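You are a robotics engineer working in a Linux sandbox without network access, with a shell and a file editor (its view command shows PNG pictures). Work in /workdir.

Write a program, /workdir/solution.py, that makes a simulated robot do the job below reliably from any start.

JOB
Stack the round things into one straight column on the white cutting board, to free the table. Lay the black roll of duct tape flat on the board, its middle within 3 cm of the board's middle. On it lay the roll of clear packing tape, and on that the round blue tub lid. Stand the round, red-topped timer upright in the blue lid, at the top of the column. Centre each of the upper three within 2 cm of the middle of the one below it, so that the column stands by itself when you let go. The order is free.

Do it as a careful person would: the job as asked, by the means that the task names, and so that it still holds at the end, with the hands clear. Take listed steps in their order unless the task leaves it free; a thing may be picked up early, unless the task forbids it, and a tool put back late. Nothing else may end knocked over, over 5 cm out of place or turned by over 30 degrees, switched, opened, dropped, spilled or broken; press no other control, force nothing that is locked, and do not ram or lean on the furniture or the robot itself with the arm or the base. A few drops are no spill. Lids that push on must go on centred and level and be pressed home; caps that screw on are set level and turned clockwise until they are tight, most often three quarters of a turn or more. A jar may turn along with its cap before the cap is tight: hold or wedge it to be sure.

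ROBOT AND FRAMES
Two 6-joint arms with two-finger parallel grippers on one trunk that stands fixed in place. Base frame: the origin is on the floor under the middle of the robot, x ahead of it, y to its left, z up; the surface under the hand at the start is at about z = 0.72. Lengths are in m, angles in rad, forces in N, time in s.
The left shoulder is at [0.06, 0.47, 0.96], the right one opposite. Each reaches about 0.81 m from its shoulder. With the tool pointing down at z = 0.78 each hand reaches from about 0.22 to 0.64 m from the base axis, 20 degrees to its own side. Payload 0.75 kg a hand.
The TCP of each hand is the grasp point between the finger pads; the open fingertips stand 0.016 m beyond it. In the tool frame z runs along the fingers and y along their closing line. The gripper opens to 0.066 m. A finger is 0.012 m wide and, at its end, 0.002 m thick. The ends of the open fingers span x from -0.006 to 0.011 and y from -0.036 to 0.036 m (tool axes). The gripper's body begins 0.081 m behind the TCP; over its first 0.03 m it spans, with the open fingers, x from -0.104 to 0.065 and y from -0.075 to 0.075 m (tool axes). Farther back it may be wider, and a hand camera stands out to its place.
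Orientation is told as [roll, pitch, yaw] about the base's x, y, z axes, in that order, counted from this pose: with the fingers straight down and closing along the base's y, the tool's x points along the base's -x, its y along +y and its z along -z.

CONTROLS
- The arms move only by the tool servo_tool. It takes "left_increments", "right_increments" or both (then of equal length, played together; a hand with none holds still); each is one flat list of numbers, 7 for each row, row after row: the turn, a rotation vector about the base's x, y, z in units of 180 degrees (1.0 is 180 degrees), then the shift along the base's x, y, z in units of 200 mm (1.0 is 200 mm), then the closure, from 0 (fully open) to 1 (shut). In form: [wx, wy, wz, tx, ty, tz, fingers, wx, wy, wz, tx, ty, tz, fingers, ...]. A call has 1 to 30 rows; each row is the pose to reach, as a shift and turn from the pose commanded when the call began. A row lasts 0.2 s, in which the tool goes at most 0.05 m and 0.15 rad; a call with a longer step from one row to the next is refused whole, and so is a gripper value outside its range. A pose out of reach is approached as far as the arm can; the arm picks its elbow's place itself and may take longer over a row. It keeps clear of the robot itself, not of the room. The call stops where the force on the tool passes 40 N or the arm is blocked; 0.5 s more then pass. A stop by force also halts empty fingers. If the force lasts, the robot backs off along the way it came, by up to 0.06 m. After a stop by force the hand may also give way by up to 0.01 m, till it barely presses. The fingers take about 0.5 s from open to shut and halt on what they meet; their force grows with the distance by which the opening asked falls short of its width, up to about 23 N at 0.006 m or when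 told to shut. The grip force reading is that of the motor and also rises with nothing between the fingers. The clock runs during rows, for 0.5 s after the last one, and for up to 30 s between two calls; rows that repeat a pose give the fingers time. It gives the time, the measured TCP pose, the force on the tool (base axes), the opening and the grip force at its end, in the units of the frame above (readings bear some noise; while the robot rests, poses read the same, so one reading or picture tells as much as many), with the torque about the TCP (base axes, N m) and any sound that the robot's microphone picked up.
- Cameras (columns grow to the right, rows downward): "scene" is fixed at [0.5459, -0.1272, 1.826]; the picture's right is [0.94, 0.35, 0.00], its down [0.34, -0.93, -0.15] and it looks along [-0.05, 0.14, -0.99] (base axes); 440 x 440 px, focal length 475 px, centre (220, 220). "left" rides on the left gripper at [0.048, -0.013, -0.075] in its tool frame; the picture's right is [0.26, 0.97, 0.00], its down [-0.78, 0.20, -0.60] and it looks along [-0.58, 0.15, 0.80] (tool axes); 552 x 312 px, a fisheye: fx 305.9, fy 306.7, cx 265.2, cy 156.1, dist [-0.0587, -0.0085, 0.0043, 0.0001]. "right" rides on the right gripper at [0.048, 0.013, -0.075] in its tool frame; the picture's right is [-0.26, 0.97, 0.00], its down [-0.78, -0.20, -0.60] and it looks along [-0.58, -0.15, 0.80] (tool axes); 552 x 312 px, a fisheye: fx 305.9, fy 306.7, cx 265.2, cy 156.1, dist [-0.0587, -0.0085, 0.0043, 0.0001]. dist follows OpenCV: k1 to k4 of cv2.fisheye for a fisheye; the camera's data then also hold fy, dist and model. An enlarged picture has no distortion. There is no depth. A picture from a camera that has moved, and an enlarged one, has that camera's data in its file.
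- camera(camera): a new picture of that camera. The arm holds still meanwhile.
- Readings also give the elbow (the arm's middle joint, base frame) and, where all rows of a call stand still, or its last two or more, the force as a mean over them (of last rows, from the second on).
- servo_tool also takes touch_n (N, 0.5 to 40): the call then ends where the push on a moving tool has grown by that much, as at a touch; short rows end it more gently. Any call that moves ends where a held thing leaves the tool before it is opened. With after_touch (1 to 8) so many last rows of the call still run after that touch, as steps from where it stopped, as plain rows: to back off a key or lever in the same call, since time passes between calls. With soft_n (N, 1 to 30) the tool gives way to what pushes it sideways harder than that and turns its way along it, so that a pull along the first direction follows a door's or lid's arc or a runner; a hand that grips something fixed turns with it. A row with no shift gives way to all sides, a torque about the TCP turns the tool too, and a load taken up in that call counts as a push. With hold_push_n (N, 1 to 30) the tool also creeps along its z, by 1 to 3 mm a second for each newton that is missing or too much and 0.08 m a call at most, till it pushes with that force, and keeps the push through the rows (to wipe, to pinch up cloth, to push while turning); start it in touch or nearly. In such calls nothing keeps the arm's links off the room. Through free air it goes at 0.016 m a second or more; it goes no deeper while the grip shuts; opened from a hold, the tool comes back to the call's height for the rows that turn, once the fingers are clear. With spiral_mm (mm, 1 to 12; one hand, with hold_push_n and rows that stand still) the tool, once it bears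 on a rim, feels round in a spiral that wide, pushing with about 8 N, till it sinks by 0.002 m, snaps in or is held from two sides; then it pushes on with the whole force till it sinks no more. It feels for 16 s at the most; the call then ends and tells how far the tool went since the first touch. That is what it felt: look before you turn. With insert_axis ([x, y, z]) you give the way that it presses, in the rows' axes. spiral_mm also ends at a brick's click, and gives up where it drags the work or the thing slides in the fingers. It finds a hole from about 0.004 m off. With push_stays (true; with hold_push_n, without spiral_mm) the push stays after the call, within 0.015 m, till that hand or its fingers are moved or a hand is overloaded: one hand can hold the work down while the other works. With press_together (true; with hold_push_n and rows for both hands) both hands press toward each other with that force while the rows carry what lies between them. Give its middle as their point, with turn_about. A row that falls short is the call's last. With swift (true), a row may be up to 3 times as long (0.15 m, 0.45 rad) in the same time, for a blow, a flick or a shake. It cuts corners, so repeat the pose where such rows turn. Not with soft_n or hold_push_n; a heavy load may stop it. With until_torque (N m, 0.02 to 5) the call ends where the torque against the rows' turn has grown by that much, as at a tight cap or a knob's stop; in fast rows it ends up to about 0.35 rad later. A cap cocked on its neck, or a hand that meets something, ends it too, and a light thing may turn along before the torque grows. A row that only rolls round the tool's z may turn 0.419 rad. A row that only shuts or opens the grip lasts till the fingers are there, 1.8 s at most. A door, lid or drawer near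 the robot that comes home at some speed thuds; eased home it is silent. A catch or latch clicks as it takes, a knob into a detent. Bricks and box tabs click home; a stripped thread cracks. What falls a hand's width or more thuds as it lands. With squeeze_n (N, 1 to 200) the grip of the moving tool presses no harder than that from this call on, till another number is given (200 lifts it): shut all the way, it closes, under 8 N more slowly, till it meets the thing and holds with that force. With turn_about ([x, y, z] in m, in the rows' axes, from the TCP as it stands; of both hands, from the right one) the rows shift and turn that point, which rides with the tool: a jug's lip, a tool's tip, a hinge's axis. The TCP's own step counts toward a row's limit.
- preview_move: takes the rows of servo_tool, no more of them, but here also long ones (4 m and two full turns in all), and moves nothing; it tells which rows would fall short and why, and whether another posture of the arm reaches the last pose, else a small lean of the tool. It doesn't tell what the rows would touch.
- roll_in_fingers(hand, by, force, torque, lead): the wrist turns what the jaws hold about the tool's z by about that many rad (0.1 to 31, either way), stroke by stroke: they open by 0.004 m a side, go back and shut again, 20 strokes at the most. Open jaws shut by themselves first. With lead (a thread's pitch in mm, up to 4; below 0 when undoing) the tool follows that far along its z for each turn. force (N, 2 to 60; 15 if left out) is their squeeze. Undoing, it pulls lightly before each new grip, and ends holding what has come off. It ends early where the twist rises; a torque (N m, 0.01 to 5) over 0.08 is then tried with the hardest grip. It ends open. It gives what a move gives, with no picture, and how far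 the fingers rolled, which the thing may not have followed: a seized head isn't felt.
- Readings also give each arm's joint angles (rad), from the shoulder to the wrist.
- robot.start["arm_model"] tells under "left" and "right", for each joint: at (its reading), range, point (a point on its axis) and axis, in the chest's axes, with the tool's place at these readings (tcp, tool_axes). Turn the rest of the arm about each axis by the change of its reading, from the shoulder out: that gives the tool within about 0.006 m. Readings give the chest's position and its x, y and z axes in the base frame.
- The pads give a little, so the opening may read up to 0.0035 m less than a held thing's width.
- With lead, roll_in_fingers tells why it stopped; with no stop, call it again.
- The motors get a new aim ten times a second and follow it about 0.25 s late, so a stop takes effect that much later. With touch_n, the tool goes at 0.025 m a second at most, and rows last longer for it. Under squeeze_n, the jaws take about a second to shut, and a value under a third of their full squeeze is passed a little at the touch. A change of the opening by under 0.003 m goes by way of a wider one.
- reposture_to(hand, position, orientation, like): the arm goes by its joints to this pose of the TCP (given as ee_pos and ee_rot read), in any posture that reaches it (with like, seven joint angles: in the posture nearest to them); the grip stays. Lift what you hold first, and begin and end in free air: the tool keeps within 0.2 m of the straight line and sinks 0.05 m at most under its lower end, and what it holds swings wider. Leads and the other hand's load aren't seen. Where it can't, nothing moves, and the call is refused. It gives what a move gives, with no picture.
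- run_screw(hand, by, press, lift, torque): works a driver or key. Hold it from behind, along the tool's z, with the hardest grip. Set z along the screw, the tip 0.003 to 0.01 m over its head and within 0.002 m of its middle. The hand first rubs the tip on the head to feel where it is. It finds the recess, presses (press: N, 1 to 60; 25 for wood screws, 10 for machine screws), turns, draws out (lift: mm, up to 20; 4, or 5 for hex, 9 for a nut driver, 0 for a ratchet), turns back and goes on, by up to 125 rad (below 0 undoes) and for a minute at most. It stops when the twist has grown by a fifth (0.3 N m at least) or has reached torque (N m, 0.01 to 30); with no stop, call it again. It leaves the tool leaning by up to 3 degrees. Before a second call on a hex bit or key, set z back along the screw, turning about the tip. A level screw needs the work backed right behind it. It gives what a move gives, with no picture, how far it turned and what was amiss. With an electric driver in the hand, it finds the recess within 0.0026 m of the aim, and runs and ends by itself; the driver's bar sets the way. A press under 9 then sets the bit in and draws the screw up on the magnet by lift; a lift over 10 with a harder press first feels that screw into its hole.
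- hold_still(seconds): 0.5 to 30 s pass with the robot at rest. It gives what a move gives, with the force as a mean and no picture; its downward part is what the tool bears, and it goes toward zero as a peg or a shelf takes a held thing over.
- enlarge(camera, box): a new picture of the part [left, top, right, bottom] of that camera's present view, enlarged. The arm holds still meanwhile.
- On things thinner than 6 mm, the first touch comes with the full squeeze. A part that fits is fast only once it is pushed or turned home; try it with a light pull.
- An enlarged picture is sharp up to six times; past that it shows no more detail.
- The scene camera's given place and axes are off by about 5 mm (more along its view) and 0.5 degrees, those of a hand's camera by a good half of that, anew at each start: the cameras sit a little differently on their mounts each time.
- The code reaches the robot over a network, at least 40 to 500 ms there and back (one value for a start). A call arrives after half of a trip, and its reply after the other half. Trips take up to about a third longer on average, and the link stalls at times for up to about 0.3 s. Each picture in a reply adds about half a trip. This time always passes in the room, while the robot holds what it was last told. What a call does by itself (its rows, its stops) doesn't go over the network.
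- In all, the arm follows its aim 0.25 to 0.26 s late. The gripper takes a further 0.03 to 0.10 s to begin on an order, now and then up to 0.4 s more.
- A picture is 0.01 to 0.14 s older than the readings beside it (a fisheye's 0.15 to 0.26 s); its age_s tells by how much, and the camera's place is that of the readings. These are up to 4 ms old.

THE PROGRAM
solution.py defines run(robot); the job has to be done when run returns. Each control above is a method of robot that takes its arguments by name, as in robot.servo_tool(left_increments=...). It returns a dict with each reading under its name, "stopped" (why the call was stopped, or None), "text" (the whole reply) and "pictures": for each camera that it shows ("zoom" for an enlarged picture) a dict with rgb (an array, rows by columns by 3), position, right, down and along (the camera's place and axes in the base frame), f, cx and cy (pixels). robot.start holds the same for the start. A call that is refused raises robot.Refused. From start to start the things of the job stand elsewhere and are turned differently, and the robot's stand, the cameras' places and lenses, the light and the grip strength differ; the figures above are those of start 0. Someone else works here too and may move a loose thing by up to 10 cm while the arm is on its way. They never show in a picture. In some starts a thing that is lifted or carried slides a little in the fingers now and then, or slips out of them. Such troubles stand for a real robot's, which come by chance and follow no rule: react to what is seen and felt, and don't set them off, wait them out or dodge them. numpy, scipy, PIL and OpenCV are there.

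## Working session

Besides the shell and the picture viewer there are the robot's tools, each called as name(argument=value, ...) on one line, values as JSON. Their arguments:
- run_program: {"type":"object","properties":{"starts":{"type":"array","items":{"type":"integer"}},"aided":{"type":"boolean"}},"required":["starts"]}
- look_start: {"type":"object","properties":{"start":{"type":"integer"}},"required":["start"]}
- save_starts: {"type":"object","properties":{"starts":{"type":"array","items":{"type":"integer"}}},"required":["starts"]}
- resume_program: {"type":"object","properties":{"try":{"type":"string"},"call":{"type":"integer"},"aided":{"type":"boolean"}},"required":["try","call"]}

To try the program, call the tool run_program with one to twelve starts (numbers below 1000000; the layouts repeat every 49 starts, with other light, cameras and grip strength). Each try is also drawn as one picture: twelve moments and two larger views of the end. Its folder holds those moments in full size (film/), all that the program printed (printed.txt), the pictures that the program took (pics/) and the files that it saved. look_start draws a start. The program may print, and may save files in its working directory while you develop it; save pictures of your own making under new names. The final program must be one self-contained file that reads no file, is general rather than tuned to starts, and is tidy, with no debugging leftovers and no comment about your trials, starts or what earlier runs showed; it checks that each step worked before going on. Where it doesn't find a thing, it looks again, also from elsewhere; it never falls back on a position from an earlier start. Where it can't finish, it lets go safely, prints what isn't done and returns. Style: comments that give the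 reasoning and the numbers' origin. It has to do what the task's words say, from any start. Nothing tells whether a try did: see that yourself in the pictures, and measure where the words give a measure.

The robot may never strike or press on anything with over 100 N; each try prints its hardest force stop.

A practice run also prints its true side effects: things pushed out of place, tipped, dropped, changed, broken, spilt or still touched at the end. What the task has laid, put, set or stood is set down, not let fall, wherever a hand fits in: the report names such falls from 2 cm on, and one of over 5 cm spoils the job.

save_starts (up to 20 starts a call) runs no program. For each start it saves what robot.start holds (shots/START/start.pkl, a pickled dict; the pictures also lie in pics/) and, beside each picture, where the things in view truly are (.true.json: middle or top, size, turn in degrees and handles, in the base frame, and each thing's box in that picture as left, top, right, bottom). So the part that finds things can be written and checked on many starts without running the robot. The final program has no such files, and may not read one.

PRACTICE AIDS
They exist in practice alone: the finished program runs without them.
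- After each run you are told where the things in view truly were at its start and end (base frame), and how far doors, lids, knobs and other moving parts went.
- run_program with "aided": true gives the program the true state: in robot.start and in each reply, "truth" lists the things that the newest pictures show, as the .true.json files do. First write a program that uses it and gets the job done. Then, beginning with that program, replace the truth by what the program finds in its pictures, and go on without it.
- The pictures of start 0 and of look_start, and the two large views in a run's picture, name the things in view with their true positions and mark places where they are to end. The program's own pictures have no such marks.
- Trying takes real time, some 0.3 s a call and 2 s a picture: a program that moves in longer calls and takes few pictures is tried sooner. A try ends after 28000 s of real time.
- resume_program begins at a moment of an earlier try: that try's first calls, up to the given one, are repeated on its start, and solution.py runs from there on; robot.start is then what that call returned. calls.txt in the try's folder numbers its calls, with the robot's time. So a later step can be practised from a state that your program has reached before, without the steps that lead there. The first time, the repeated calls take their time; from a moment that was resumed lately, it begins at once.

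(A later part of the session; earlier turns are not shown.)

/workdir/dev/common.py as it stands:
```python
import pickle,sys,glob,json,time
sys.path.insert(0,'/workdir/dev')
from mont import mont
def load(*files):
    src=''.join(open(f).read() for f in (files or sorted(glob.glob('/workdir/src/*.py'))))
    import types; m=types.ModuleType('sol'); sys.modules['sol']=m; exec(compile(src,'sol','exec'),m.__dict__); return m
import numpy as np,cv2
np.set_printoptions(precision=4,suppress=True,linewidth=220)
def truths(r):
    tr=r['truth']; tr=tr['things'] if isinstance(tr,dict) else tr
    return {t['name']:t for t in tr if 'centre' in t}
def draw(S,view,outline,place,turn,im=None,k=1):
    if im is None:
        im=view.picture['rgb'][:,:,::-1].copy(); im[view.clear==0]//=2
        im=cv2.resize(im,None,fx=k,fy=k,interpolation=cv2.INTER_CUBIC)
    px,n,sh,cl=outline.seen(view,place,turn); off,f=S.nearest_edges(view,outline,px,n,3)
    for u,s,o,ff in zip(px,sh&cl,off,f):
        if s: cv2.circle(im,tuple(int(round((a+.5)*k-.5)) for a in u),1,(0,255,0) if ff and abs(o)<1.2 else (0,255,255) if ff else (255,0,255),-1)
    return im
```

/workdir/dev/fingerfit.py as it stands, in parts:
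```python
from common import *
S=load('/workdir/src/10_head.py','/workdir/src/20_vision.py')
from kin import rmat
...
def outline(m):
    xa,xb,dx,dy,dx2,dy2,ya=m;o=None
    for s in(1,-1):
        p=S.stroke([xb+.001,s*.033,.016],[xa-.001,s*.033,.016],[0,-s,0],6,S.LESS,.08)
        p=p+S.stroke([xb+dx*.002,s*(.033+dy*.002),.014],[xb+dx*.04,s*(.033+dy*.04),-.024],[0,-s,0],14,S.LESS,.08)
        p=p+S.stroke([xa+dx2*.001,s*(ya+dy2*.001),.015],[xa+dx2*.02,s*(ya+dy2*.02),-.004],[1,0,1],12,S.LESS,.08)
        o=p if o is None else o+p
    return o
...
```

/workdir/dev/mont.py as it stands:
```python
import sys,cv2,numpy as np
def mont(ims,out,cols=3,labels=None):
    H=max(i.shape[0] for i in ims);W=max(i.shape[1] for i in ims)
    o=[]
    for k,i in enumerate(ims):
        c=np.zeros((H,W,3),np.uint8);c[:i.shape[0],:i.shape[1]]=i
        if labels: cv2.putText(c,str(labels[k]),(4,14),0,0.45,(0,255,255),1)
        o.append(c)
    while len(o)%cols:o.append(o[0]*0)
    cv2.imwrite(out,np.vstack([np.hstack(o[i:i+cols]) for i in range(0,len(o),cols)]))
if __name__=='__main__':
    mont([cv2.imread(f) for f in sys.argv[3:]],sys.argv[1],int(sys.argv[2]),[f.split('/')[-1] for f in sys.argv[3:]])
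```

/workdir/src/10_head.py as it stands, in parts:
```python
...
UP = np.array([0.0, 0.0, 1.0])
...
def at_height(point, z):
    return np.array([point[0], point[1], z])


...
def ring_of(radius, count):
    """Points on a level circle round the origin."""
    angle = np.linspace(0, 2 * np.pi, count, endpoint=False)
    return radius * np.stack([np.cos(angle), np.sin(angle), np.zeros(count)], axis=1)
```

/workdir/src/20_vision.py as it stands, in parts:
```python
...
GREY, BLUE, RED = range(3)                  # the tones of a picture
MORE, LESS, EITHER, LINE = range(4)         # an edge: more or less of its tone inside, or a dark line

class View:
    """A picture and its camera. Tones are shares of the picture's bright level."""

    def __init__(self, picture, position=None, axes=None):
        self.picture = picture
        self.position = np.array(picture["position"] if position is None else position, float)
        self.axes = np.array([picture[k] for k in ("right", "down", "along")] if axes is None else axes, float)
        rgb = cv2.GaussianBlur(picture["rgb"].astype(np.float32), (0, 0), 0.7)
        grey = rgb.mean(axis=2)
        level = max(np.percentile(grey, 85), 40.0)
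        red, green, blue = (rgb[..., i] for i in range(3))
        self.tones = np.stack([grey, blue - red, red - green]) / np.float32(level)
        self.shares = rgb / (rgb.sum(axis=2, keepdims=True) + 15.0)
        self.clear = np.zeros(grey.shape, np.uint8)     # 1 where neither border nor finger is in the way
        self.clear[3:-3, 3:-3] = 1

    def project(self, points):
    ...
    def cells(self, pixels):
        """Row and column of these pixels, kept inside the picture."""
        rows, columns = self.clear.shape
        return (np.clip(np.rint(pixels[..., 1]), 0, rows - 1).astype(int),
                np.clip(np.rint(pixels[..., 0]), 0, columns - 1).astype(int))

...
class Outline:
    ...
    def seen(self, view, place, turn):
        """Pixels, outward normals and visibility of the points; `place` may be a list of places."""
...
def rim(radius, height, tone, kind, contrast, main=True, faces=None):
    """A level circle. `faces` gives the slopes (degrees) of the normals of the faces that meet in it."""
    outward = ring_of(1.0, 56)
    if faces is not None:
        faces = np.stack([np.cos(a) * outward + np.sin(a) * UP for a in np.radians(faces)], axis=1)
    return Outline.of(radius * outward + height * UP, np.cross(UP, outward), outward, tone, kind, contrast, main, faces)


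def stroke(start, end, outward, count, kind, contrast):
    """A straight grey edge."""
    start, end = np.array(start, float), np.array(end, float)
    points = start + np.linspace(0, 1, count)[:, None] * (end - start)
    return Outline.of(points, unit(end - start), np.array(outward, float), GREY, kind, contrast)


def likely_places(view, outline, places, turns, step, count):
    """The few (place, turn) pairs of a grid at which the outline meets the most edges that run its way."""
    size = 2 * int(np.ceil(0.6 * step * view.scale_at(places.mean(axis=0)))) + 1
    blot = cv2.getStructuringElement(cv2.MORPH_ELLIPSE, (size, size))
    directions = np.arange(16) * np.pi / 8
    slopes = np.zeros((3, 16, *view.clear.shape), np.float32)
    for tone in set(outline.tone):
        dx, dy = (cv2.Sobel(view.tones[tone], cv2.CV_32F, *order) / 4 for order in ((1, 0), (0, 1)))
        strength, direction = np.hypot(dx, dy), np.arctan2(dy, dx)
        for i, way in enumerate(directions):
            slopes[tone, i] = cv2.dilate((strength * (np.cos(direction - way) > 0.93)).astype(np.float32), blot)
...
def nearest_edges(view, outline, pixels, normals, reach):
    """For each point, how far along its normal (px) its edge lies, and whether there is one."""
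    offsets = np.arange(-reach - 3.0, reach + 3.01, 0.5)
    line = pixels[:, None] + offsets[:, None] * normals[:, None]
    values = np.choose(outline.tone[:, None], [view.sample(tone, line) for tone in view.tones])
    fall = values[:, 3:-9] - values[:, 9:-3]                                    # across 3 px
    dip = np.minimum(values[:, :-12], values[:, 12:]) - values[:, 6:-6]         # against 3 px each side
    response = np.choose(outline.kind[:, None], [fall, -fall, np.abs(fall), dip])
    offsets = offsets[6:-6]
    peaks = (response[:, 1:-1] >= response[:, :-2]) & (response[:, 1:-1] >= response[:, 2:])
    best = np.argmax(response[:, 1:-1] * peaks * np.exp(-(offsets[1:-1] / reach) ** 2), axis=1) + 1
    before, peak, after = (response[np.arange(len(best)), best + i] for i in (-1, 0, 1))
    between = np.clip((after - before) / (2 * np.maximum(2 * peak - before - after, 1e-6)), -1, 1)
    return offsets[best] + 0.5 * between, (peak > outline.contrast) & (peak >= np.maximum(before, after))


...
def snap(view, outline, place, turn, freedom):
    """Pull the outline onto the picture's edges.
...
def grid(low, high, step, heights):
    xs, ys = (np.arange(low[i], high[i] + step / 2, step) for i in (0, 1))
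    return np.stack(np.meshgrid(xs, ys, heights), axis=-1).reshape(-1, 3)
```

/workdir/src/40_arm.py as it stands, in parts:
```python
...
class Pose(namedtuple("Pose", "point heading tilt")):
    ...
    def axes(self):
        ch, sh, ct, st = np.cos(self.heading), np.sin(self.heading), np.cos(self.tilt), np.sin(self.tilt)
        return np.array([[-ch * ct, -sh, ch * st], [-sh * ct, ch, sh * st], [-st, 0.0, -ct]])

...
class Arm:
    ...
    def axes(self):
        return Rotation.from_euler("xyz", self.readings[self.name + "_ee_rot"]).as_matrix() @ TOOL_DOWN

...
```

View /workdir/dev/a.png

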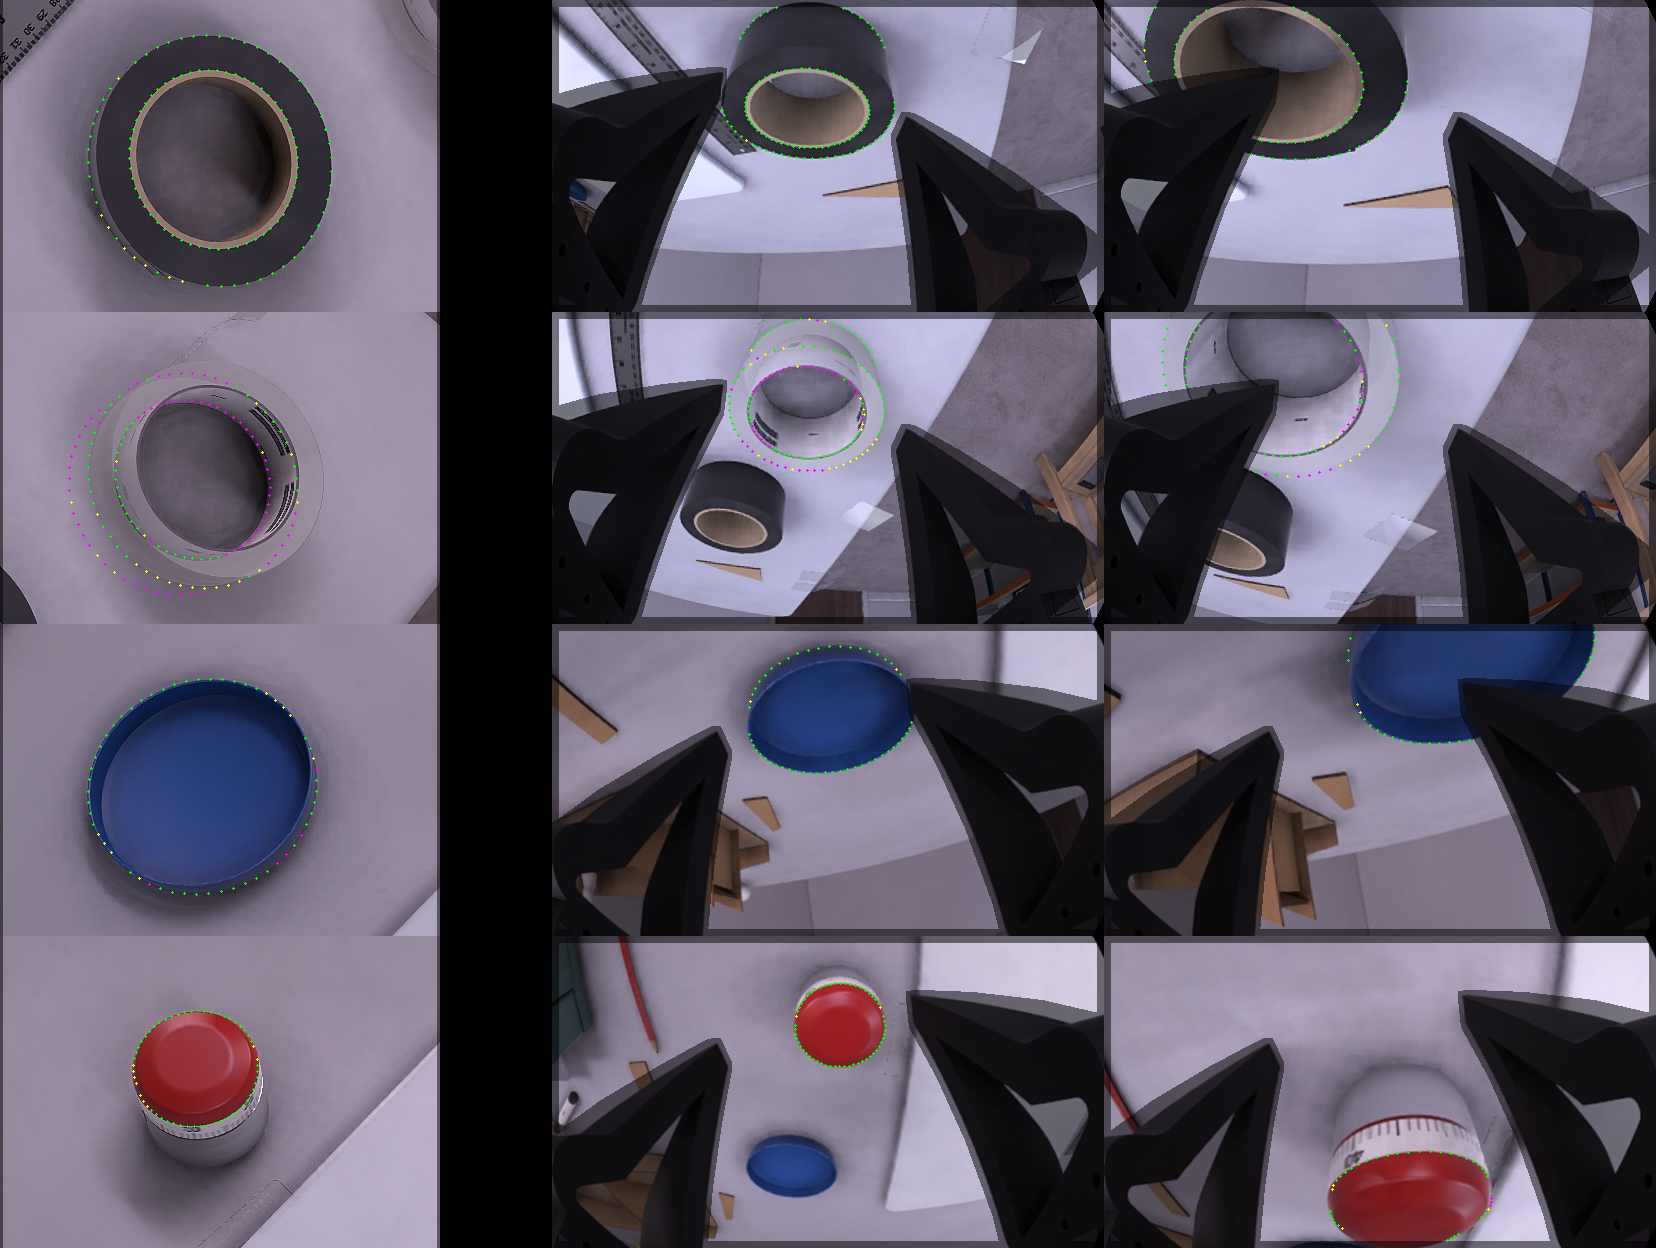

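```bash
cd /workdir/dev && cat > v1.py <<'E'
from common import *
it=pickle.load(open('items.pkl','rb'))
ims=[]
for st,k,pic,*_ in it['packing tape roll']:
    if k=='zoom':
        im=pic['rgb'][:,:,::-1].astype(float); g=im.mean(2); lo,hi=np.percentile(g,[3,99.5]); ims.append(np.clip((im-lo)/(hi-lo)*255,0,255).astype('u1'))
mont(ims,'a.png',4)
ims=[]
for st,k,pic,*_ in it['packing tape roll']:
    if k!='zoom':
        im=pic['rgb'][:,:,::-1]; ims.append(cv2.resize(im[:220,60:400],None,fx=1.5,fy=1.5,interpolation=cv2.INTER_CUBIC))
mont(ims,'b.png',4)
E
python v1.py
```

```text
(no output)
```

View /workdir/dev/a.png

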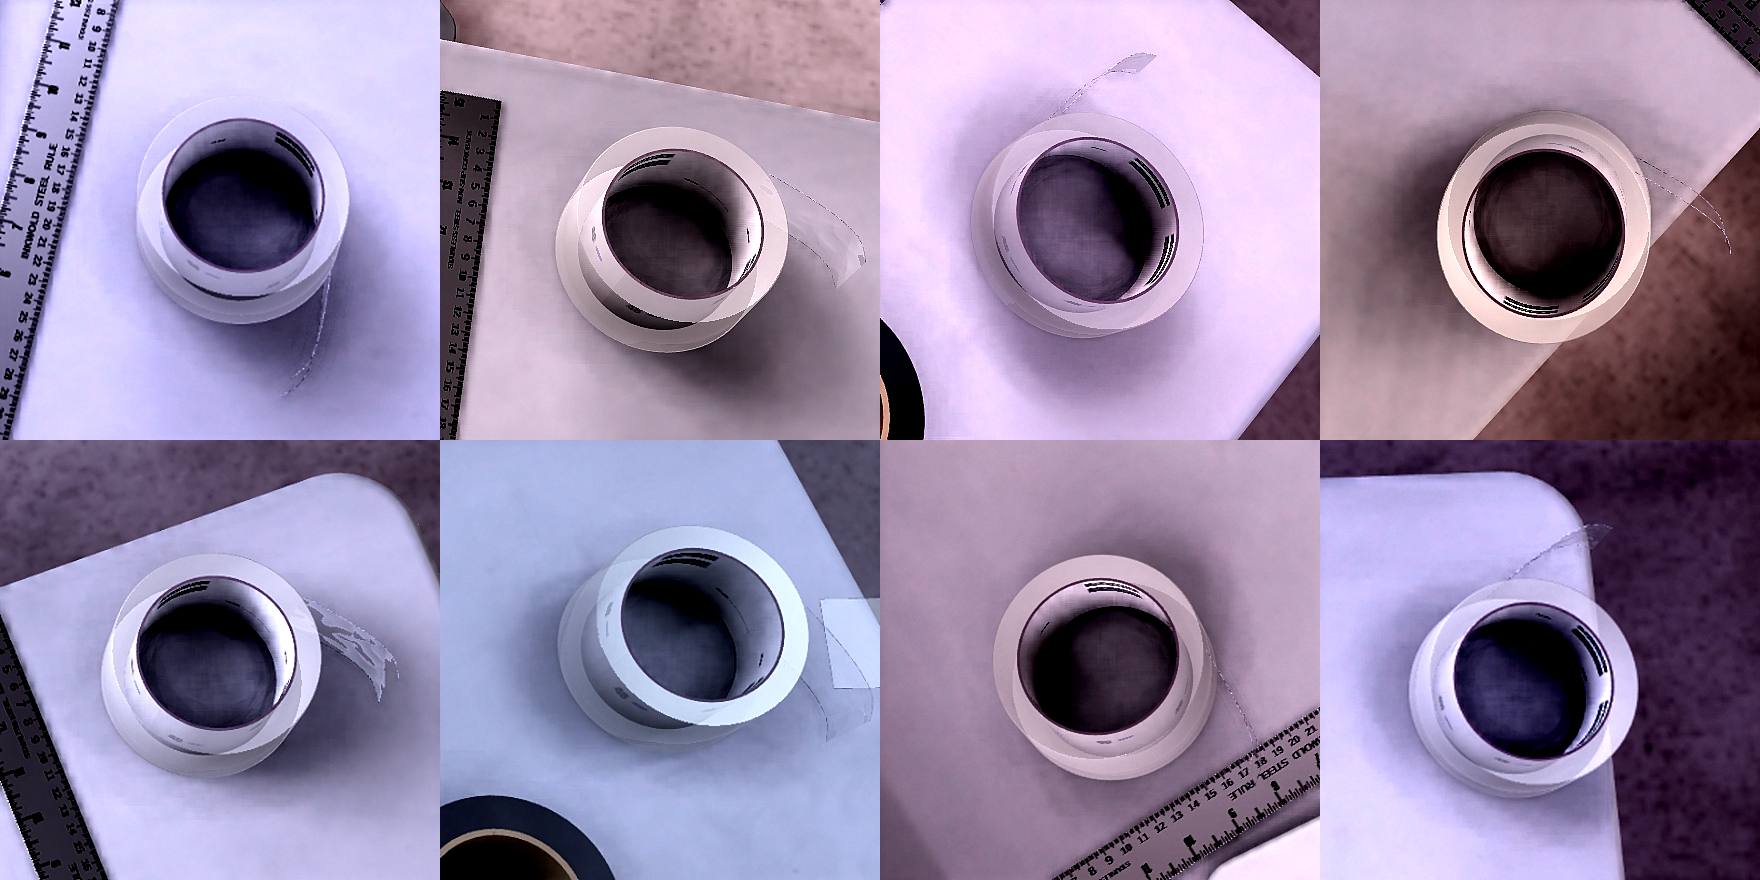

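View /workdir/dev/b.png

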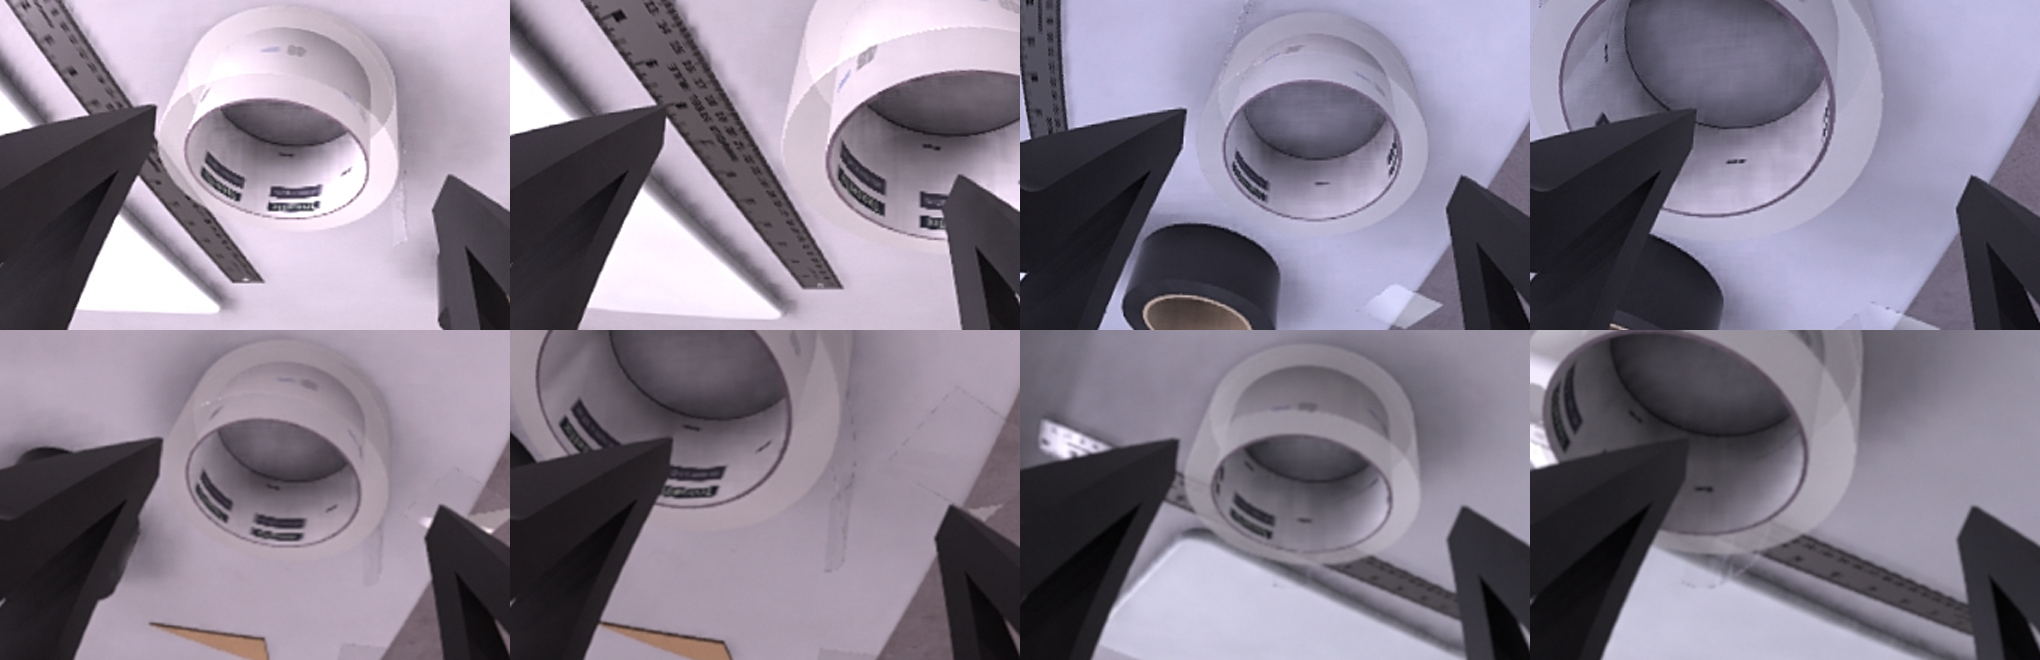

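```bash
cd /workdir/dev && cat > dims.py <<'E'
from common import *
S=load(*[f'/workdir/src/{n}.py' for n in('10_head','20_vision','30_things')])
from scipy.optimize import least_squares
from scipy.spatial.transform import Rotation as Rot
I=np.eye(3);rim=S.rim
it=pickle.load(open('items.pkl','rb'))
for t in json.load(open('/workdir/shots/0/pics/000_scene.true.json'))['things']:
    if t['name'] in list(it)+['cutting board','timer dial']: print(t['name'],t.get('size'),t.get('centre'))
MODELS={
 'duct tape':(lambda m: rim(m[0],.048,S.GREY,S.MORE,.06)+rim(.0575,.048,S.GREY,S.LESS,.06,faces=S.TOP_EDGE)+rim(m[1],m[2],S.GREY,S.LESS,.06,False,S.FOOT_EDGE),[.041,.0575,0]),
 'packing tape roll':(lambda m: rim(m[0],.048,S.GREY,S.LESS,.04)+rim(.0525,.048,S.GREY,S.EITHER,.02,False)+rim(.0525,m[2],S.GREY,S.EITHER,.02,False,S.FOOT_EDGE)+rim(m[1],m[2],S.GREY,S.LESS,.04,False,(180,-90)),[.0395,.038,0]),
 'tub lid':(lambda m: rim(m[2],.018,S.BLUE,S.MORE,.04,faces=S.TOP_EDGE)+rim(m[0],m[1],S.BLUE,S.MORE,.04,faces=S.FOOT_EDGE),[.053,.002,.055]),
 'kitchen timer':(lambda m: rim(m[0],m[1],S.RED,S.MORE,.08,faces=(10,-90))+rim(m[2],m[3],S.RED,S.MORE,.08,faces=(10,55))+rim(m[4],m[5],S.RED,S.MORE,.08,faces=(55,90)),[.0305,.047,.029,.055,.02,.062]),
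}
off={st:np.array(F[0])-t for st,k,pic,pos,ax,cl,F,fr,t in it['duct tape'] if k=='zoom'}
ims=[]
for n,(model,m) in MODELS.items():
    m=np.array(m,float);m0=m.copy();V=[]
    for st,k,pic,pos,ax,cl,F,fr,t in it[n]:
        v=S.View(pic,pos,ax);v.clear=cl
        if k=='zoom': G=S.grid(t-.03,t+.03,.002,[.72]);step=.002
        else: G=S.grid(t-.02,t+.02,.003,.72+np.arange(-.012,.0121,.004));step=.003
        f=max([S.snap(v,model(m),p,I,fr) for p,_ in S.likely_places(v,model(m),G,[I],step,3)],key=lambda f:f.support)
        V.append([st,k,v,f,fr,t])
    for i in range(4):
        o=model(m);C=[]
        for e in V:
            st,k,v,f,fr,t=e;f=e[3]=S.snap(v,o,f.place,f.turn,fr)
            px,nn,sh,cl=o.seen(v,f.place,f.turn);d,fo=S.nearest_edges(v,o,px,nn,4);C.append((px+d[:,None]*nn,nn*(fo&cl&sh)[:,None]))
        K=len(m)
        def res(x):
            P=model(x[:K]).points;X=x[K:].reshape(-1,5);r=[(x[:K]-m0)/.004]
            for (st,k,v,f,fr,t),xx,(g,nn) in zip(V,X,C):
                R=Rot.from_rotvec([*xx[3:],0]).as_matrix()
                r.append(((v.project(P@R.T+xx[:3])-g)*nn).sum(1))
                r.append((xx[:3]-t-(off[st] if k=='zoom' else 0))/(np.array([.01,.01,.004]) if k=='zoom' else .003)); r.append(xx[3:]/(.005 if k=='zoom' else .04))
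            return np.concatenate(r)
        x0=np.r_[m,np.concatenate([np.r_[e[3].place,Rot.from_matrix(e[3].turn).as_rotvec()[:2]] for e in V])]
        x=least_squares(res,x0,loss='soft_l1',x_scale=np.r_[np.full(K,.001),np.tile([.001,.001,.001,.01,.01],len(V))],max_nfev=8).x;m=x[:K]
    print(n,m)
    o=model(m)
    for e in V: e[3]=S.snap(e[2],o,e[3].place,I,e[4])
    for kind in('zoom','far','near'):
        print('  ',kind,' | '.join(f"{st}: {F.support:.2f} {np.round((F.place-t)*1000).astype(int)} {np.round(np.degrees(Rot.from_matrix(F.turn).as_rotvec()[:2])).astype(int) if kind!='zoom' else ''}" for st,k,v,F,fr,t in V if k==kind))
    ims+=[draw(S,v,o,F.place,F.turn)[-376 if k=='zoom' else 0:][:312] for st,k,v,F,fr,t in V if st==18]
mont(ims,'a.png',3)
E
rm -f a.png; time python dims.py
```

```text
duct tape [0.115, 0.115, 0.048] [0.681, 0.3, 0.744]
cutting board [0.29, 0.43] None
packing tape roll [0.105, 0.105, 0.048] [0.332, 0.326, 0.744]
tub lid [0.11, 0.108, 0.018] [0.565, -0.283, 0.729]
kitchen timer [0.062, 0.062, 0.034] [0.354, -0.324, 0.737]
cutting board [0.314, 0.46, 0.012] [0.479, -0.006, 0.726]
timer dial None [0.354, -0.324, 0.768]
duct tape [0.0411 0.0577 0.0005]
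   zoom 2: 0.99 [-4  5  9]  | 3: 1.00 [ 8  1 -1]  | 6: 1.00 [ 6 -5 -3]  | 9: 0.98 [-2  2 -6]  | 10: 0.99 [-2 -6 -8]  | 13: 0.99 [-6  7 10]  | 18: 0.99 [ 2 -3  1]  | 19: 1.00 [ 10 -17  -1] 
   far 2: 1.00 [ 0  0 -1] [0 0] | 3: 1.00 [ 0  0 -2] [1 0] | 6: 0.99 [1 4 0] [-3  2] | 9: 0.98 [2 1 3] [ 0 -1] | 10: 1.00 [ 3 -4  2] [-2 -1] | 13: 0.99 [-6  0 -9] [3 1] | 18: 1.00 [2 1 1] [-2 -1] | 19: 0.99 [-5  8 -8] [-1  3]
   near 2: 1.00 [0 0 0] [0 0] | 3: 1.00 [-2  1 -3] [2 0] | 6: 0.97 [4 1 4] [-3  2] | 9: 1.00 [ 3 -8  5] [-2 -1] | 10: 0.99 [ 0 -2 -1] [-2 -1] | 13: 1.00 [-1 -4 -5] [3 0] | 18: 1.00 [-3 -3 -1] [-2  0] | 19: 1.00 [-2  7 -7] [-1  3]
packing tape roll [0.0404 0.0396 0.0005]
   zoom 2: 0.82 [-12   7 -60]  | 3: 1.00 [  1   7 -14]  | 6: 1.00 [  3  -4 -16]  | 9: 1.00 [ -3   3 -22]  | 10: 1.00 [ -6  -3 -21]  | 13: 0.84 [ -9  17 -55]  | 18: 0.82 [  1   5 -75]  | 19: 0.98 [  8  -8 -19] 
   far 2: 1.00 [ 1  0 -1] [0 0] | 6: 1.00 [-6  4 -5] [-2  2] | 13: 1.00 [-1  1 -6] [3 1] | 18: 0.98 [ 3 -2  0] [-1  2]
   near 2: 1.00 [ 2  1 -1] [0 0] | 6: 1.00 [ 1  2 -1] [-3  1] | 13: 1.00 [-4  0 -7] [3 2] | 18: 1.00 [ 0 -8  0] [-1  2]
tub lid [0.0551 0.0169 0.0549]
   zoom 2: 1.00 [-12   3   6]  | 3: 0.91 [ 1  0 -4]  | 6: 1.00 [ 8 -6 -1]  | 9: 0.98 [  1   0 -11]  | 10: 0.98 [-2 -7 -2]  | 13: 1.00 [-4  7  8]  | 18: 1.00 [ 1 -4  3]  | 19: 1.00 [  1 -17   8] 
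   far 2: 0.79 [-4 -1 -1] [ 0 -3] | 6: 0.96 [-1  0 -2] [-1  1] | 13: 1.00 [2 3 1] [ 0 -1] | 18: 0.90 [5 0 9] [ 2 -3]
   near 2: 1.00 [ 2 -1 -1] [-1  1] | 6: 0.96 [-3 -6 -3] [-2  0] | 13: 1.00 [-1  0  1] [ 0 -1] | 18: 0.93 [-3  5  3] [ 3 -1]
kitchen timer [0.0309 0.0502 0.0295 0.0557 0.026  0.0586]
   zoom 2: 1.00 [-11   6   8]  | 3: 0.98 [ 2  3 -1]  | 6: 0.98 [ 7 -7 -4]  | 9: 0.95 [  1   0 -12]  | 10: 1.00 [-1 -6  2]  | 13: 1.00 [-4  6 10]  | 18: 0.98 [ 1 -4  2]  | 19: 1.00 [  1 -12  10] 
   far 2: 1.00 [ 2  1 -3] [0 0] | 6: 1.00 [-4  6 -2] [1 1] | 18: 1.00 [ 7 -2  2] [ 0 -2]
   near 2: 1.00 [ 1 -1 -1] [0 0] | 6: 0.90 [-1  4  0] [1 1] | 18: 0.95 [ 1 -5  4] [ 0 -2]
real	1m0.700s
user	1m10.102s
sys	0m1.257s
```

```bash
cd /workdir && python - <<'E'
import re
s=open('src/20_vision.py').read()
s=s.replace("MORE, LESS, EITHER, LINE = range(4)         # an edge: more or less of its tone inside, or a dark line","MORE, LESS, EITHER = range(3)               # the kinds of edge: more or less of its tone inside")
s=s.replace('''    """A picture and its camera. Tones are shares of the picture's bright level."""''','''    """A picture and its camera. Colours count as shares of the bright table's, which undoes any cast."""''')
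s=s.replace('''        grey = rgb.mean(axis=2)
        level = max(np.percentile(grey, 85), 40.0)
        red, green, blue = (rgb[..., i] for i in range(3))
        self.tones = np.stack([grey, blue - red, red - green]) / np.float32(level)
        self.shares = rgb / (rgb.sum(axis=2, keepdims=True) + 15.0)
        self.clear = np.zeros(grey.shape, np.uint8)     # 1 where neither border nor finger is in the way
''','''        rgb /= np.maximum(np.percentile(rgb, 85, axis=(0, 1)), 40.0)
        red, green, blue = np.moveaxis(rgb, 2, 0)
        self.tones = np.stack([rgb.mean(axis=2), blue - red, red - green])
        self.clear = np.zeros(red.shape, np.uint8)      # 1 where neither border nor finger is in the way
''')
s=s.replace('''    offsets = np.arange(-reach - 3.0, reach + 3.01, 0.5)
''','''    offsets = np.arange(-reach - 1.5, reach + 1.51, 0.5)
''')
s=s.replace('''    fall = values[:, 3:-9] - values[:, 9:-3]                                    # across 3 px
    dip = np.minimum(values[:, :-12], values[:, 12:]) - values[:, 6:-6]         # against 3 px each side
    response = np.choose(outline.kind[:, None], [fall, -fall, np.abs(fall), dip])
    offsets = offsets[6:-6]
''','''    fall = values[:, :-6] - values[:, 6:]       # across 3 px, about the blur of an edge
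    response = np.choose(outline.kind[:, None], [fall, -fall, np.abs(fall)])
    offsets = offsets[3:-3]
''')
open('src/20_vision.py','w').write(s)
E
cd dev && cat > v2.py <<'E'
from common import *
S=load(*[f'/workdir/src/{n}.py' for n in('10_head','20_vision')])
it=pickle.load(open('items.pkl','rb'))
TOP={'duct tape':S.ring_of(.049,12)+.048*S.UP,'packing tape roll':S.ring_of(.046,12)+.048*S.UP,'tub lid':S.ring_of(.044,12)+.005*S.UP,'kitchen timer':S.ring_of(.015,12)+.06*S.UP}
for n,top in TOP.items():
    A=[]
    for i in range(39):
        s=pickle.load(open(f'/workdir/shots/{i}/start.pkl','rb'));v=S.View(s['pictures']['scene'])
        T={t['name']:t for t in json.load(open(f'/workdir/shots/{i}/pics/000_scene.true.json'))['things'] if t.get('centre')}
        if n not in T: continue
        A.append(np.median(v.tones[(slice(None),*v.cells(v.project(S.at_height(T[n]['centre'],.72)+top)))],axis=1))
    print(n,len(A));print(np.percentile(A,[0,10,25,50,75,90,100],axis=0).T)
    A=[]
    for st,k,pic,pos,ax,cl,F,fr,t in it[n]:
        v=S.View(pic,pos,ax);c=v.cells(v.project(F[0]+top));A.append(np.median(v.tones[(slice(None),*c)][:,cl[c]>0],axis=1))
    print('close');print(np.percentile(A,[0,10,25,50,75,90,100],axis=0).T)
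E
python v2.py
```

```text
duct tape 39
[[ 0.2696  0.2893  0.3267  0.3749  0.5136  0.5482  0.5891]
 [-0.0327 -0.0121 -0.0064 -0.0007  0.0065  0.0101  0.0224]
 [-0.0039  0.0021  0.0042  0.0081  0.0119  0.0159  0.0205]]
close
[[ 0.2482  0.2564  0.2726  0.2937  0.3155  0.3407  0.3849]
 [-0.0052 -0.0016  0.0011  0.0045  0.0077  0.0124  0.0204]
 [-0.01   -0.0051  0.0005  0.0024  0.0034  0.0059  0.0071]]
packing tape roll 39
[[ 0.3575  0.6712  0.7713  0.9226  0.9709  1.0285  1.234 ]
 [-0.1104 -0.0498 -0.0272 -0.0202 -0.0102  0.0045  0.0429]
 [-0.0213 -0.0074 -0.0017  0.0026  0.0055  0.0091  0.0228]]
close
[[ 0.7008  0.7258  0.8451  0.9817  1.0033  1.0162  1.0526]
 [-0.0743 -0.036  -0.029  -0.0268 -0.0226 -0.0182 -0.013 ]
 [-0.005  -0.0025 -0.0016  0.0007  0.0018  0.0034  0.0058]]
tub lid 39
[[ 0.3474  0.3765  0.4204  0.4626  0.4887  0.568   0.6435]
 [ 0.2497  0.2908  0.3217  0.3567  0.3795  0.4013  0.4493]
 [-0.169  -0.1424 -0.1377 -0.1256 -0.1152 -0.1009 -0.0941]]
close
[[ 0.3321  0.3407  0.371   0.4097  0.43    0.4497  0.5084]
 [ 0.2842  0.3558  0.3761  0.3979  0.4155  0.4514  0.5365]
 [-0.2034 -0.1738 -0.1579 -0.1482 -0.1374 -0.1223 -0.1018]]
kitchen timer 39
[[ 0.4252  0.4741  0.5149  0.5449  0.6098  0.6935  0.7983]
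 [-0.9148 -0.7441 -0.6941 -0.6324 -0.5737 -0.5503 -0.4702]
 [ 0.4901  0.5487  0.5707  0.6215  0.6828  0.7339  0.8967]]
close
[[ 0.3386  0.3778  0.4023  0.4699  0.5491  0.637   0.711 ]
 [-0.7476 -0.737  -0.7019 -0.6378 -0.4783 -0.4274 -0.3963]
 [ 0.4158  0.4269  0.4766  0.623   0.6934  0.7265  0.7326]]
```

```bash
cd /workdir && cat > src/30_things.py <<'E'
# ----------------------------------------------------------------------------------------------
# The things. Sizes and tones were measured in close pictures. A place is the middle of a foot.
# ----------------------------------------------------------------------------------------------

@dataclass(eq=False)
class Thing:
    name: str
    radius: float
    height: float
    seat: float             # height at which the next thing rests on it
    wall: float             # radius of the middle of the pinched wall; 0 if gripped across
    tip_height: float       # how high over its foot the fingertips grip
    held_width: tuple       # the opening's range with the thing in the fingers
    top: np.ndarray         # points on its top
    tones: tuple            # the top's ranges of GREY, BLUE and RED
    outline: Outline

    def has_colour(self, view, places):
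        """For each place, whether most of what shows of the top would have the thing's colour."""
        cells = view.cells(view.project(np.asarray(places)[..., None, :] + self.top))
        low, high = np.transpose(self.tones)
        tones, clear = np.moveaxis(view.tones, 0, 2)[cells], view.clear[cells] > 0
        return (((tones > low) & (tones < high)).all(-1) & clear).sum(-1) > 0.6 * clear.sum(-1)

    def fit(self, view, places, step, freedom):
        """The best fit near one of these places, or None if the thing shows at none of them."""
        places = places[self.has_colour(view, places)]
        fits = [snap(view, self.outline, *start, freedom) for start in likely_places(view, self.outline, places, step, 3)]
        # The things' own edges give a support of 0.8 to 1, chance edges of 0.5 at the most.
        fits = [f for f in fits if f.support > 0.7 and f.in_view > 0.3 and self.has_colour(view, f.place)]
        return max(fits, key=lambda f: f.support, default=None)


ANY, NEUTRAL = (-9, 9), (-0.15, 0.15)
TOP_EDGE, FOOT_EDGE, FAR_INSIDE = (90, 0), (0, -90), (180, -90)

DUCT_TAPE = Thing(
    "duct tape", radius=0.0575, height=0.048, seat=0.048, wall=0.048, tip_height=0.015, held_width=(0.012, 0.034),
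    top=ring_of(0.049, 12) + 0.048 * UP, tones=((0, 0.68), NEUTRAL, NEUTRAL),
    outline=rim(0.0411, 0.048, GREY, MORE, 0.06)                        # the cardboard core against the black
    + rim(0.0575, 0.048, GREY, LESS, 0.06, faces=TOP_EDGE)
    + rim(0.0575, 0.0, GREY, LESS, 0.06, main=False, faces=FOOT_EDGE))
PACKING_TAPE = Thing(
    "packing tape", radius=0.0525, height=0.048, seat=0.048, wall=0.045, tip_height=0.015, held_width=(0.008, 0.030),
    top=ring_of(0.046, 12) + 0.048 * UP, tones=((0.55, 9), NEUTRAL, NEUTRAL),
    outline=rim(0.040, 0.048, GREY, LESS, 0.03)                         # the core's dark end; the film hardly shows
    + rim(0.0378, 0.048, GREY, MORE, 0.03, main=False, faces=FAR_INSIDE)
    + rim(0.039, 0.0, GREY, LESS, 0.04, main=False, faces=FAR_INSIDE)
    + rim(0.0525, 0.048, GREY, EITHER, 0.02, main=False)
    + rim(0.0525, 0.0, GREY, EITHER, 0.02, main=False, faces=FOOT_EDGE))
LID = Thing(
    "tub lid", radius=0.055, height=0.018, seat=0.002, wall=0.054, tip_height=0.005, held_width=(0.0008, 0.010),
    top=ring_of(0.044, 12) + 0.005 * UP, tones=(ANY, (0.15, 9), ANY),
    outline=rim(0.055, 0.0176, BLUE, MORE, 0.04))
TIMER = Thing(
    "timer", radius=0.031, height=0.062, seat=0.062, wall=0.0, tip_height=0.016, held_width=(0.052, 0.0645),
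    top=ring_of(0.015, 12) + 0.061 * UP, tones=(ANY, ANY, (0.25, 9)),
    outline=rim(0.0309, 0.0502, RED, MORE, 0.08, faces=(10, -90))       # the red cap's foot and rounded shoulder
    + rim(0.0295, 0.0557, RED, MORE, 0.08, faces=(10, 55))
    + rim(0.026, 0.0586, RED, MORE, 0.08, faces=(55, 90)))
COLUMN = [DUCT_TAPE, PACKING_TAPE, LID, TIMER]

BOARD_HALF = np.array([0.215, 0.145])


def board_outline():
    """The straight parts of the top face's edges; the corners are rounded over 0.025 m."""
    x, y = BOARD_HALF
    strokes = []
    for s in (1, -1):
        strokes += [stroke([0.025 - x, s * y, 0], [x - 0.025, s * y, 0], [0, s, 0], 20, MORE, 0.03),
                    stroke([s * x, 0.025 - y, 0], [s * x, y - 0.025, 0], [s, 0, 0], 14, MORE, 0.03)]
    return sum(strokes[1:], strokes[0])


def finger_outline():
    """The open fingers as their camera sees them, in tool axes: end, far inner edge, near outer edge."""
    strokes = []
    for s in (1, -1):
        strokes += [stroke([-0.0009, s * 0.033, 0.016], [0.0068, s * 0.033, 0.016], [0, -s, 0], 6, LESS, 0.08),
                    stroke([-0.0026, s * 0.0332, 0.014], [-0.0161, s * 0.0369, -0.024], [0, -s, 0], 14, LESS, 0.08),
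                    stroke([0.008, s * 0.036, 0.015], [0.012, s * 0.0436, -0.004], [1, 0, 1], 12, LESS, 0.08)]
    return sum(strokes[1:], strokes[0])


def finger_hull(side, opening, depths):
    """Corners of one finger's cross-sections at these distances behind its tip, in tool axes."""
    return np.array([[x, side * (opening / 2 + y), 0.016 - d] for d in depths
                     for x in (-0.002 - 0.36 * d, 0.008 + 0.25 * d) for y in (0.1 * d, 0.003 + 0.45 * d)])


BOARD, FINGERS = board_outline(), finger_outline()


E
python - <<'E'
s=open('src/20_vision.py').read()
s=s.replace("def likely_places(view, outline, places, turns, step, count):","def likely_places(view, outline, places, step, count, turns=(np.eye(3),)):")
s=s.replace('''    size = 2 * int(np.ceil(0.6 * step''','''    if len(places) == 0:
        return []
    size = 2 * int(np.ceil(0.6 * step''')
open('src/20_vision.py','w').write(s)
E
cd dev && cat > v3.py <<'E'
from common import *
S=load(*[f'/workdir/src/{n}.py' for n in('10_head','20_vision','30_things')])
from scipy.spatial.transform import Rotation as Rot
N={'duct tape':S.DUCT_TAPE,'packing tape roll':S.PACKING_TAPE,'tub lid':S.LID,'kitchen timer':S.TIMER}
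it=pickle.load(open('items.pkl','rb'));ims=[]
for n,th in N.items():
    R={}
    for st,k,pic,pos,ax,cl,F,fr,t in it[n]:
        v=S.View(pic,pos,ax);v.clear=cl;t0=time.time()
        if k=='zoom': f=th.fit(v,S.grid(t-.04,t+.04,.003,[.72]),.003,np.array([.01,.01,.01,.03,.03,0]))
        else: f=th.fit(v,S.grid(t-.04,t+.04,.004,.72+np.array([-.008,0,.008])),.004,np.array([.01,.01,.01,.06,.06,0]))
        R.setdefault(k,[]).append(f"{st}: {f.support:.2f} {np.round((f.place-t)*1000).astype(int)} {np.round(np.degrees(Rot.from_matrix(f.turn).as_rotvec()[:2])).astype(int)}" if f else f'{st}: NONE')
        if n.startswith('pack') and k=='zoom' and f: ims.append(draw(S,v,th.outline,f.place,f.turn))
        # other things must not be found here
        for n2,o in N.items():
            if o is not th and k=='zoom':
                g=o.fit(v,S.grid(t-.03,t+.03,.003,[.72]),.003,np.array([.01,.01,.01,.03,.03,0]))
                if g: print('FALSE',st,n,n2,g.support,g.place-t)
    for k in R: print(n,k,' | '.join(R[k]))
    print('t',time.time()-t0)
mont(ims,'a.png',4)
E
time python v3.py
```

```text
duct tape zoom 2: 0.99 [-4  5  8] [0 0] | 3: 1.00 [ 8  1 -1] [0 0] | 6: 1.00 [ 2 -3 -8] [2 4] | 9: 0.98 [-2  2 -7] [0 0] | 10: 0.99 [-2 -6 -8] [-1  0] | 13: 0.99 [-6  7 10] [0 0] | 18: 0.99 [ 2 -3  1] [0 0] | 19: 1.00 [ 10 -17  -2] [-1  0]
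duct tape far 2: 1.00 [ 0  0 -1] [0 0] | 3: 1.00 [ 0  0 -2] [2 0] | 6: 0.99 [1 4 0] [-3  2] | 9: 0.98 [2 1 3] [ 0 -1] | 10: 1.00 [ 3 -4  2] [-2 -1] | 13: 0.99 [-6  0 -9] [3 1] | 18: 1.00 [2 1 1] [-2 -1] | 19: 0.99 [-5  8 -8] [-1  3]
duct tape near 2: 1.00 [0 0 0] [0 0] | 3: 1.00 [-2  1 -3] [2 0] | 6: 0.97 [4 1 4] [-3  2] | 9: 1.00 [ 3 -8  5] [-2 -1] | 10: 0.99 [ 0 -2 -1] [-2 -1] | 13: 1.00 [-1 -4 -5] [3 0] | 18: 1.00 [-3 -3 -1] [-2  0] | 19: 1.00 [-2  7 -7] [-1  3]
t 0.268326997756958
packing tape roll zoom 2: 1.00 [-7  7  5] [0 0] | 3: 1.00 [ 5  6 -6] [0 0] | 6: 1.00 [ 5 -5 -7] [0 0] | 9: 1.00 [ -3   2 -14] [0 0] | 10: 1.00 [ -4  -6 -10] [0 0] | 13: 1.00 [-8 13  3] [1 0] | 18: 1.00 [ 1  0 -7] [0 0] | 19: 1.00 [  9 -11  -9] [0 0]
packing tape roll far 2: 0.98 [ 1  0 -1] [0 0] | 6: 1.00 [-6  4 -5] [-2  1] | 13: 1.00 [-1  1 -6] [3 1] | 18: 0.96 [ 3 -3  0] [-1  1]
packing tape roll near 2: 1.00 [1 1 0] [0 0] | 6: 1.00 [1 2 0] [-3  1] | 13: 1.00 [-4  1 -7] [2 1] | 18: 1.00 [ 0 -9  1] [-2  2]
t 1.3568048477172852
tub lid zoom 2: 0.98 [-11   4   8] [0 0] | 3: 0.91 [ 2  0 -3] [-1  0] | 6: 1.00 [ 8 -5  1] [0 0] | 9: 0.98 [ 0  2 -7] [0 0] | 10: 0.98 [-2 -7 -3] [-1  0] | 13: 1.00 [-4  7  7] [0 0] | 18: 1.00 [ 1 -4  2] [ 0 -1] | 19: 1.00 [  1 -18   6] [-1  0]
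tub lid far 2: 0.81 [ 0 -1 -2] [ 0 -1] | 6: 0.94 [-1  0 -2] [-1  0] | 13: 1.00 [2 3 1] [ 0 -1] | 18: 0.90 [4 0 9] [ 2 -3]
tub lid near 2: 1.00 [ 6 -1 -2] [-2  2] | 6: 0.96 [-3 -6 -2] [-2  0] | 13: 1.00 [-1  0  1] [ 0 -1] | 18: 0.93 [-3  5  3] [ 3 -2]
t 0.3161895275115967
kitchen timer zoom 2: 1.00 [-12   5   7] [0 0] | 3: 0.98 [3 4 1] [1 0] | 6: 1.00 [ 7 -5 -3] [0 0] | 9: 0.96 [-1  1 -9] [1 1] | 10: 1.00 [-1 -6  1] [0 0] | 13: 0.98 [-4  6 10] [0 0] | 18: 1.00 [ 0 -4  2] [-1  1] | 19: 1.00 [ -1 -14   6] [-1  1]
kitchen timer far 2: 1.00 [ 2  1 -3] [0 0] | 6: 1.00 [-4  6 -2] [1 1] | 18: 1.00 [ 7 -2  2] [ 0 -2]
kitchen timer near 2: 1.00 [ 1 -1 -1] [0 0] | 6: 0.93 [-1  4  0] [1 1] | 18: 0.93 [ 1 -5  4] [ 0 -2]
t 0.7325115203857422
real	0m47.287s
user	0m46.137s
sys	0m1.308s
```

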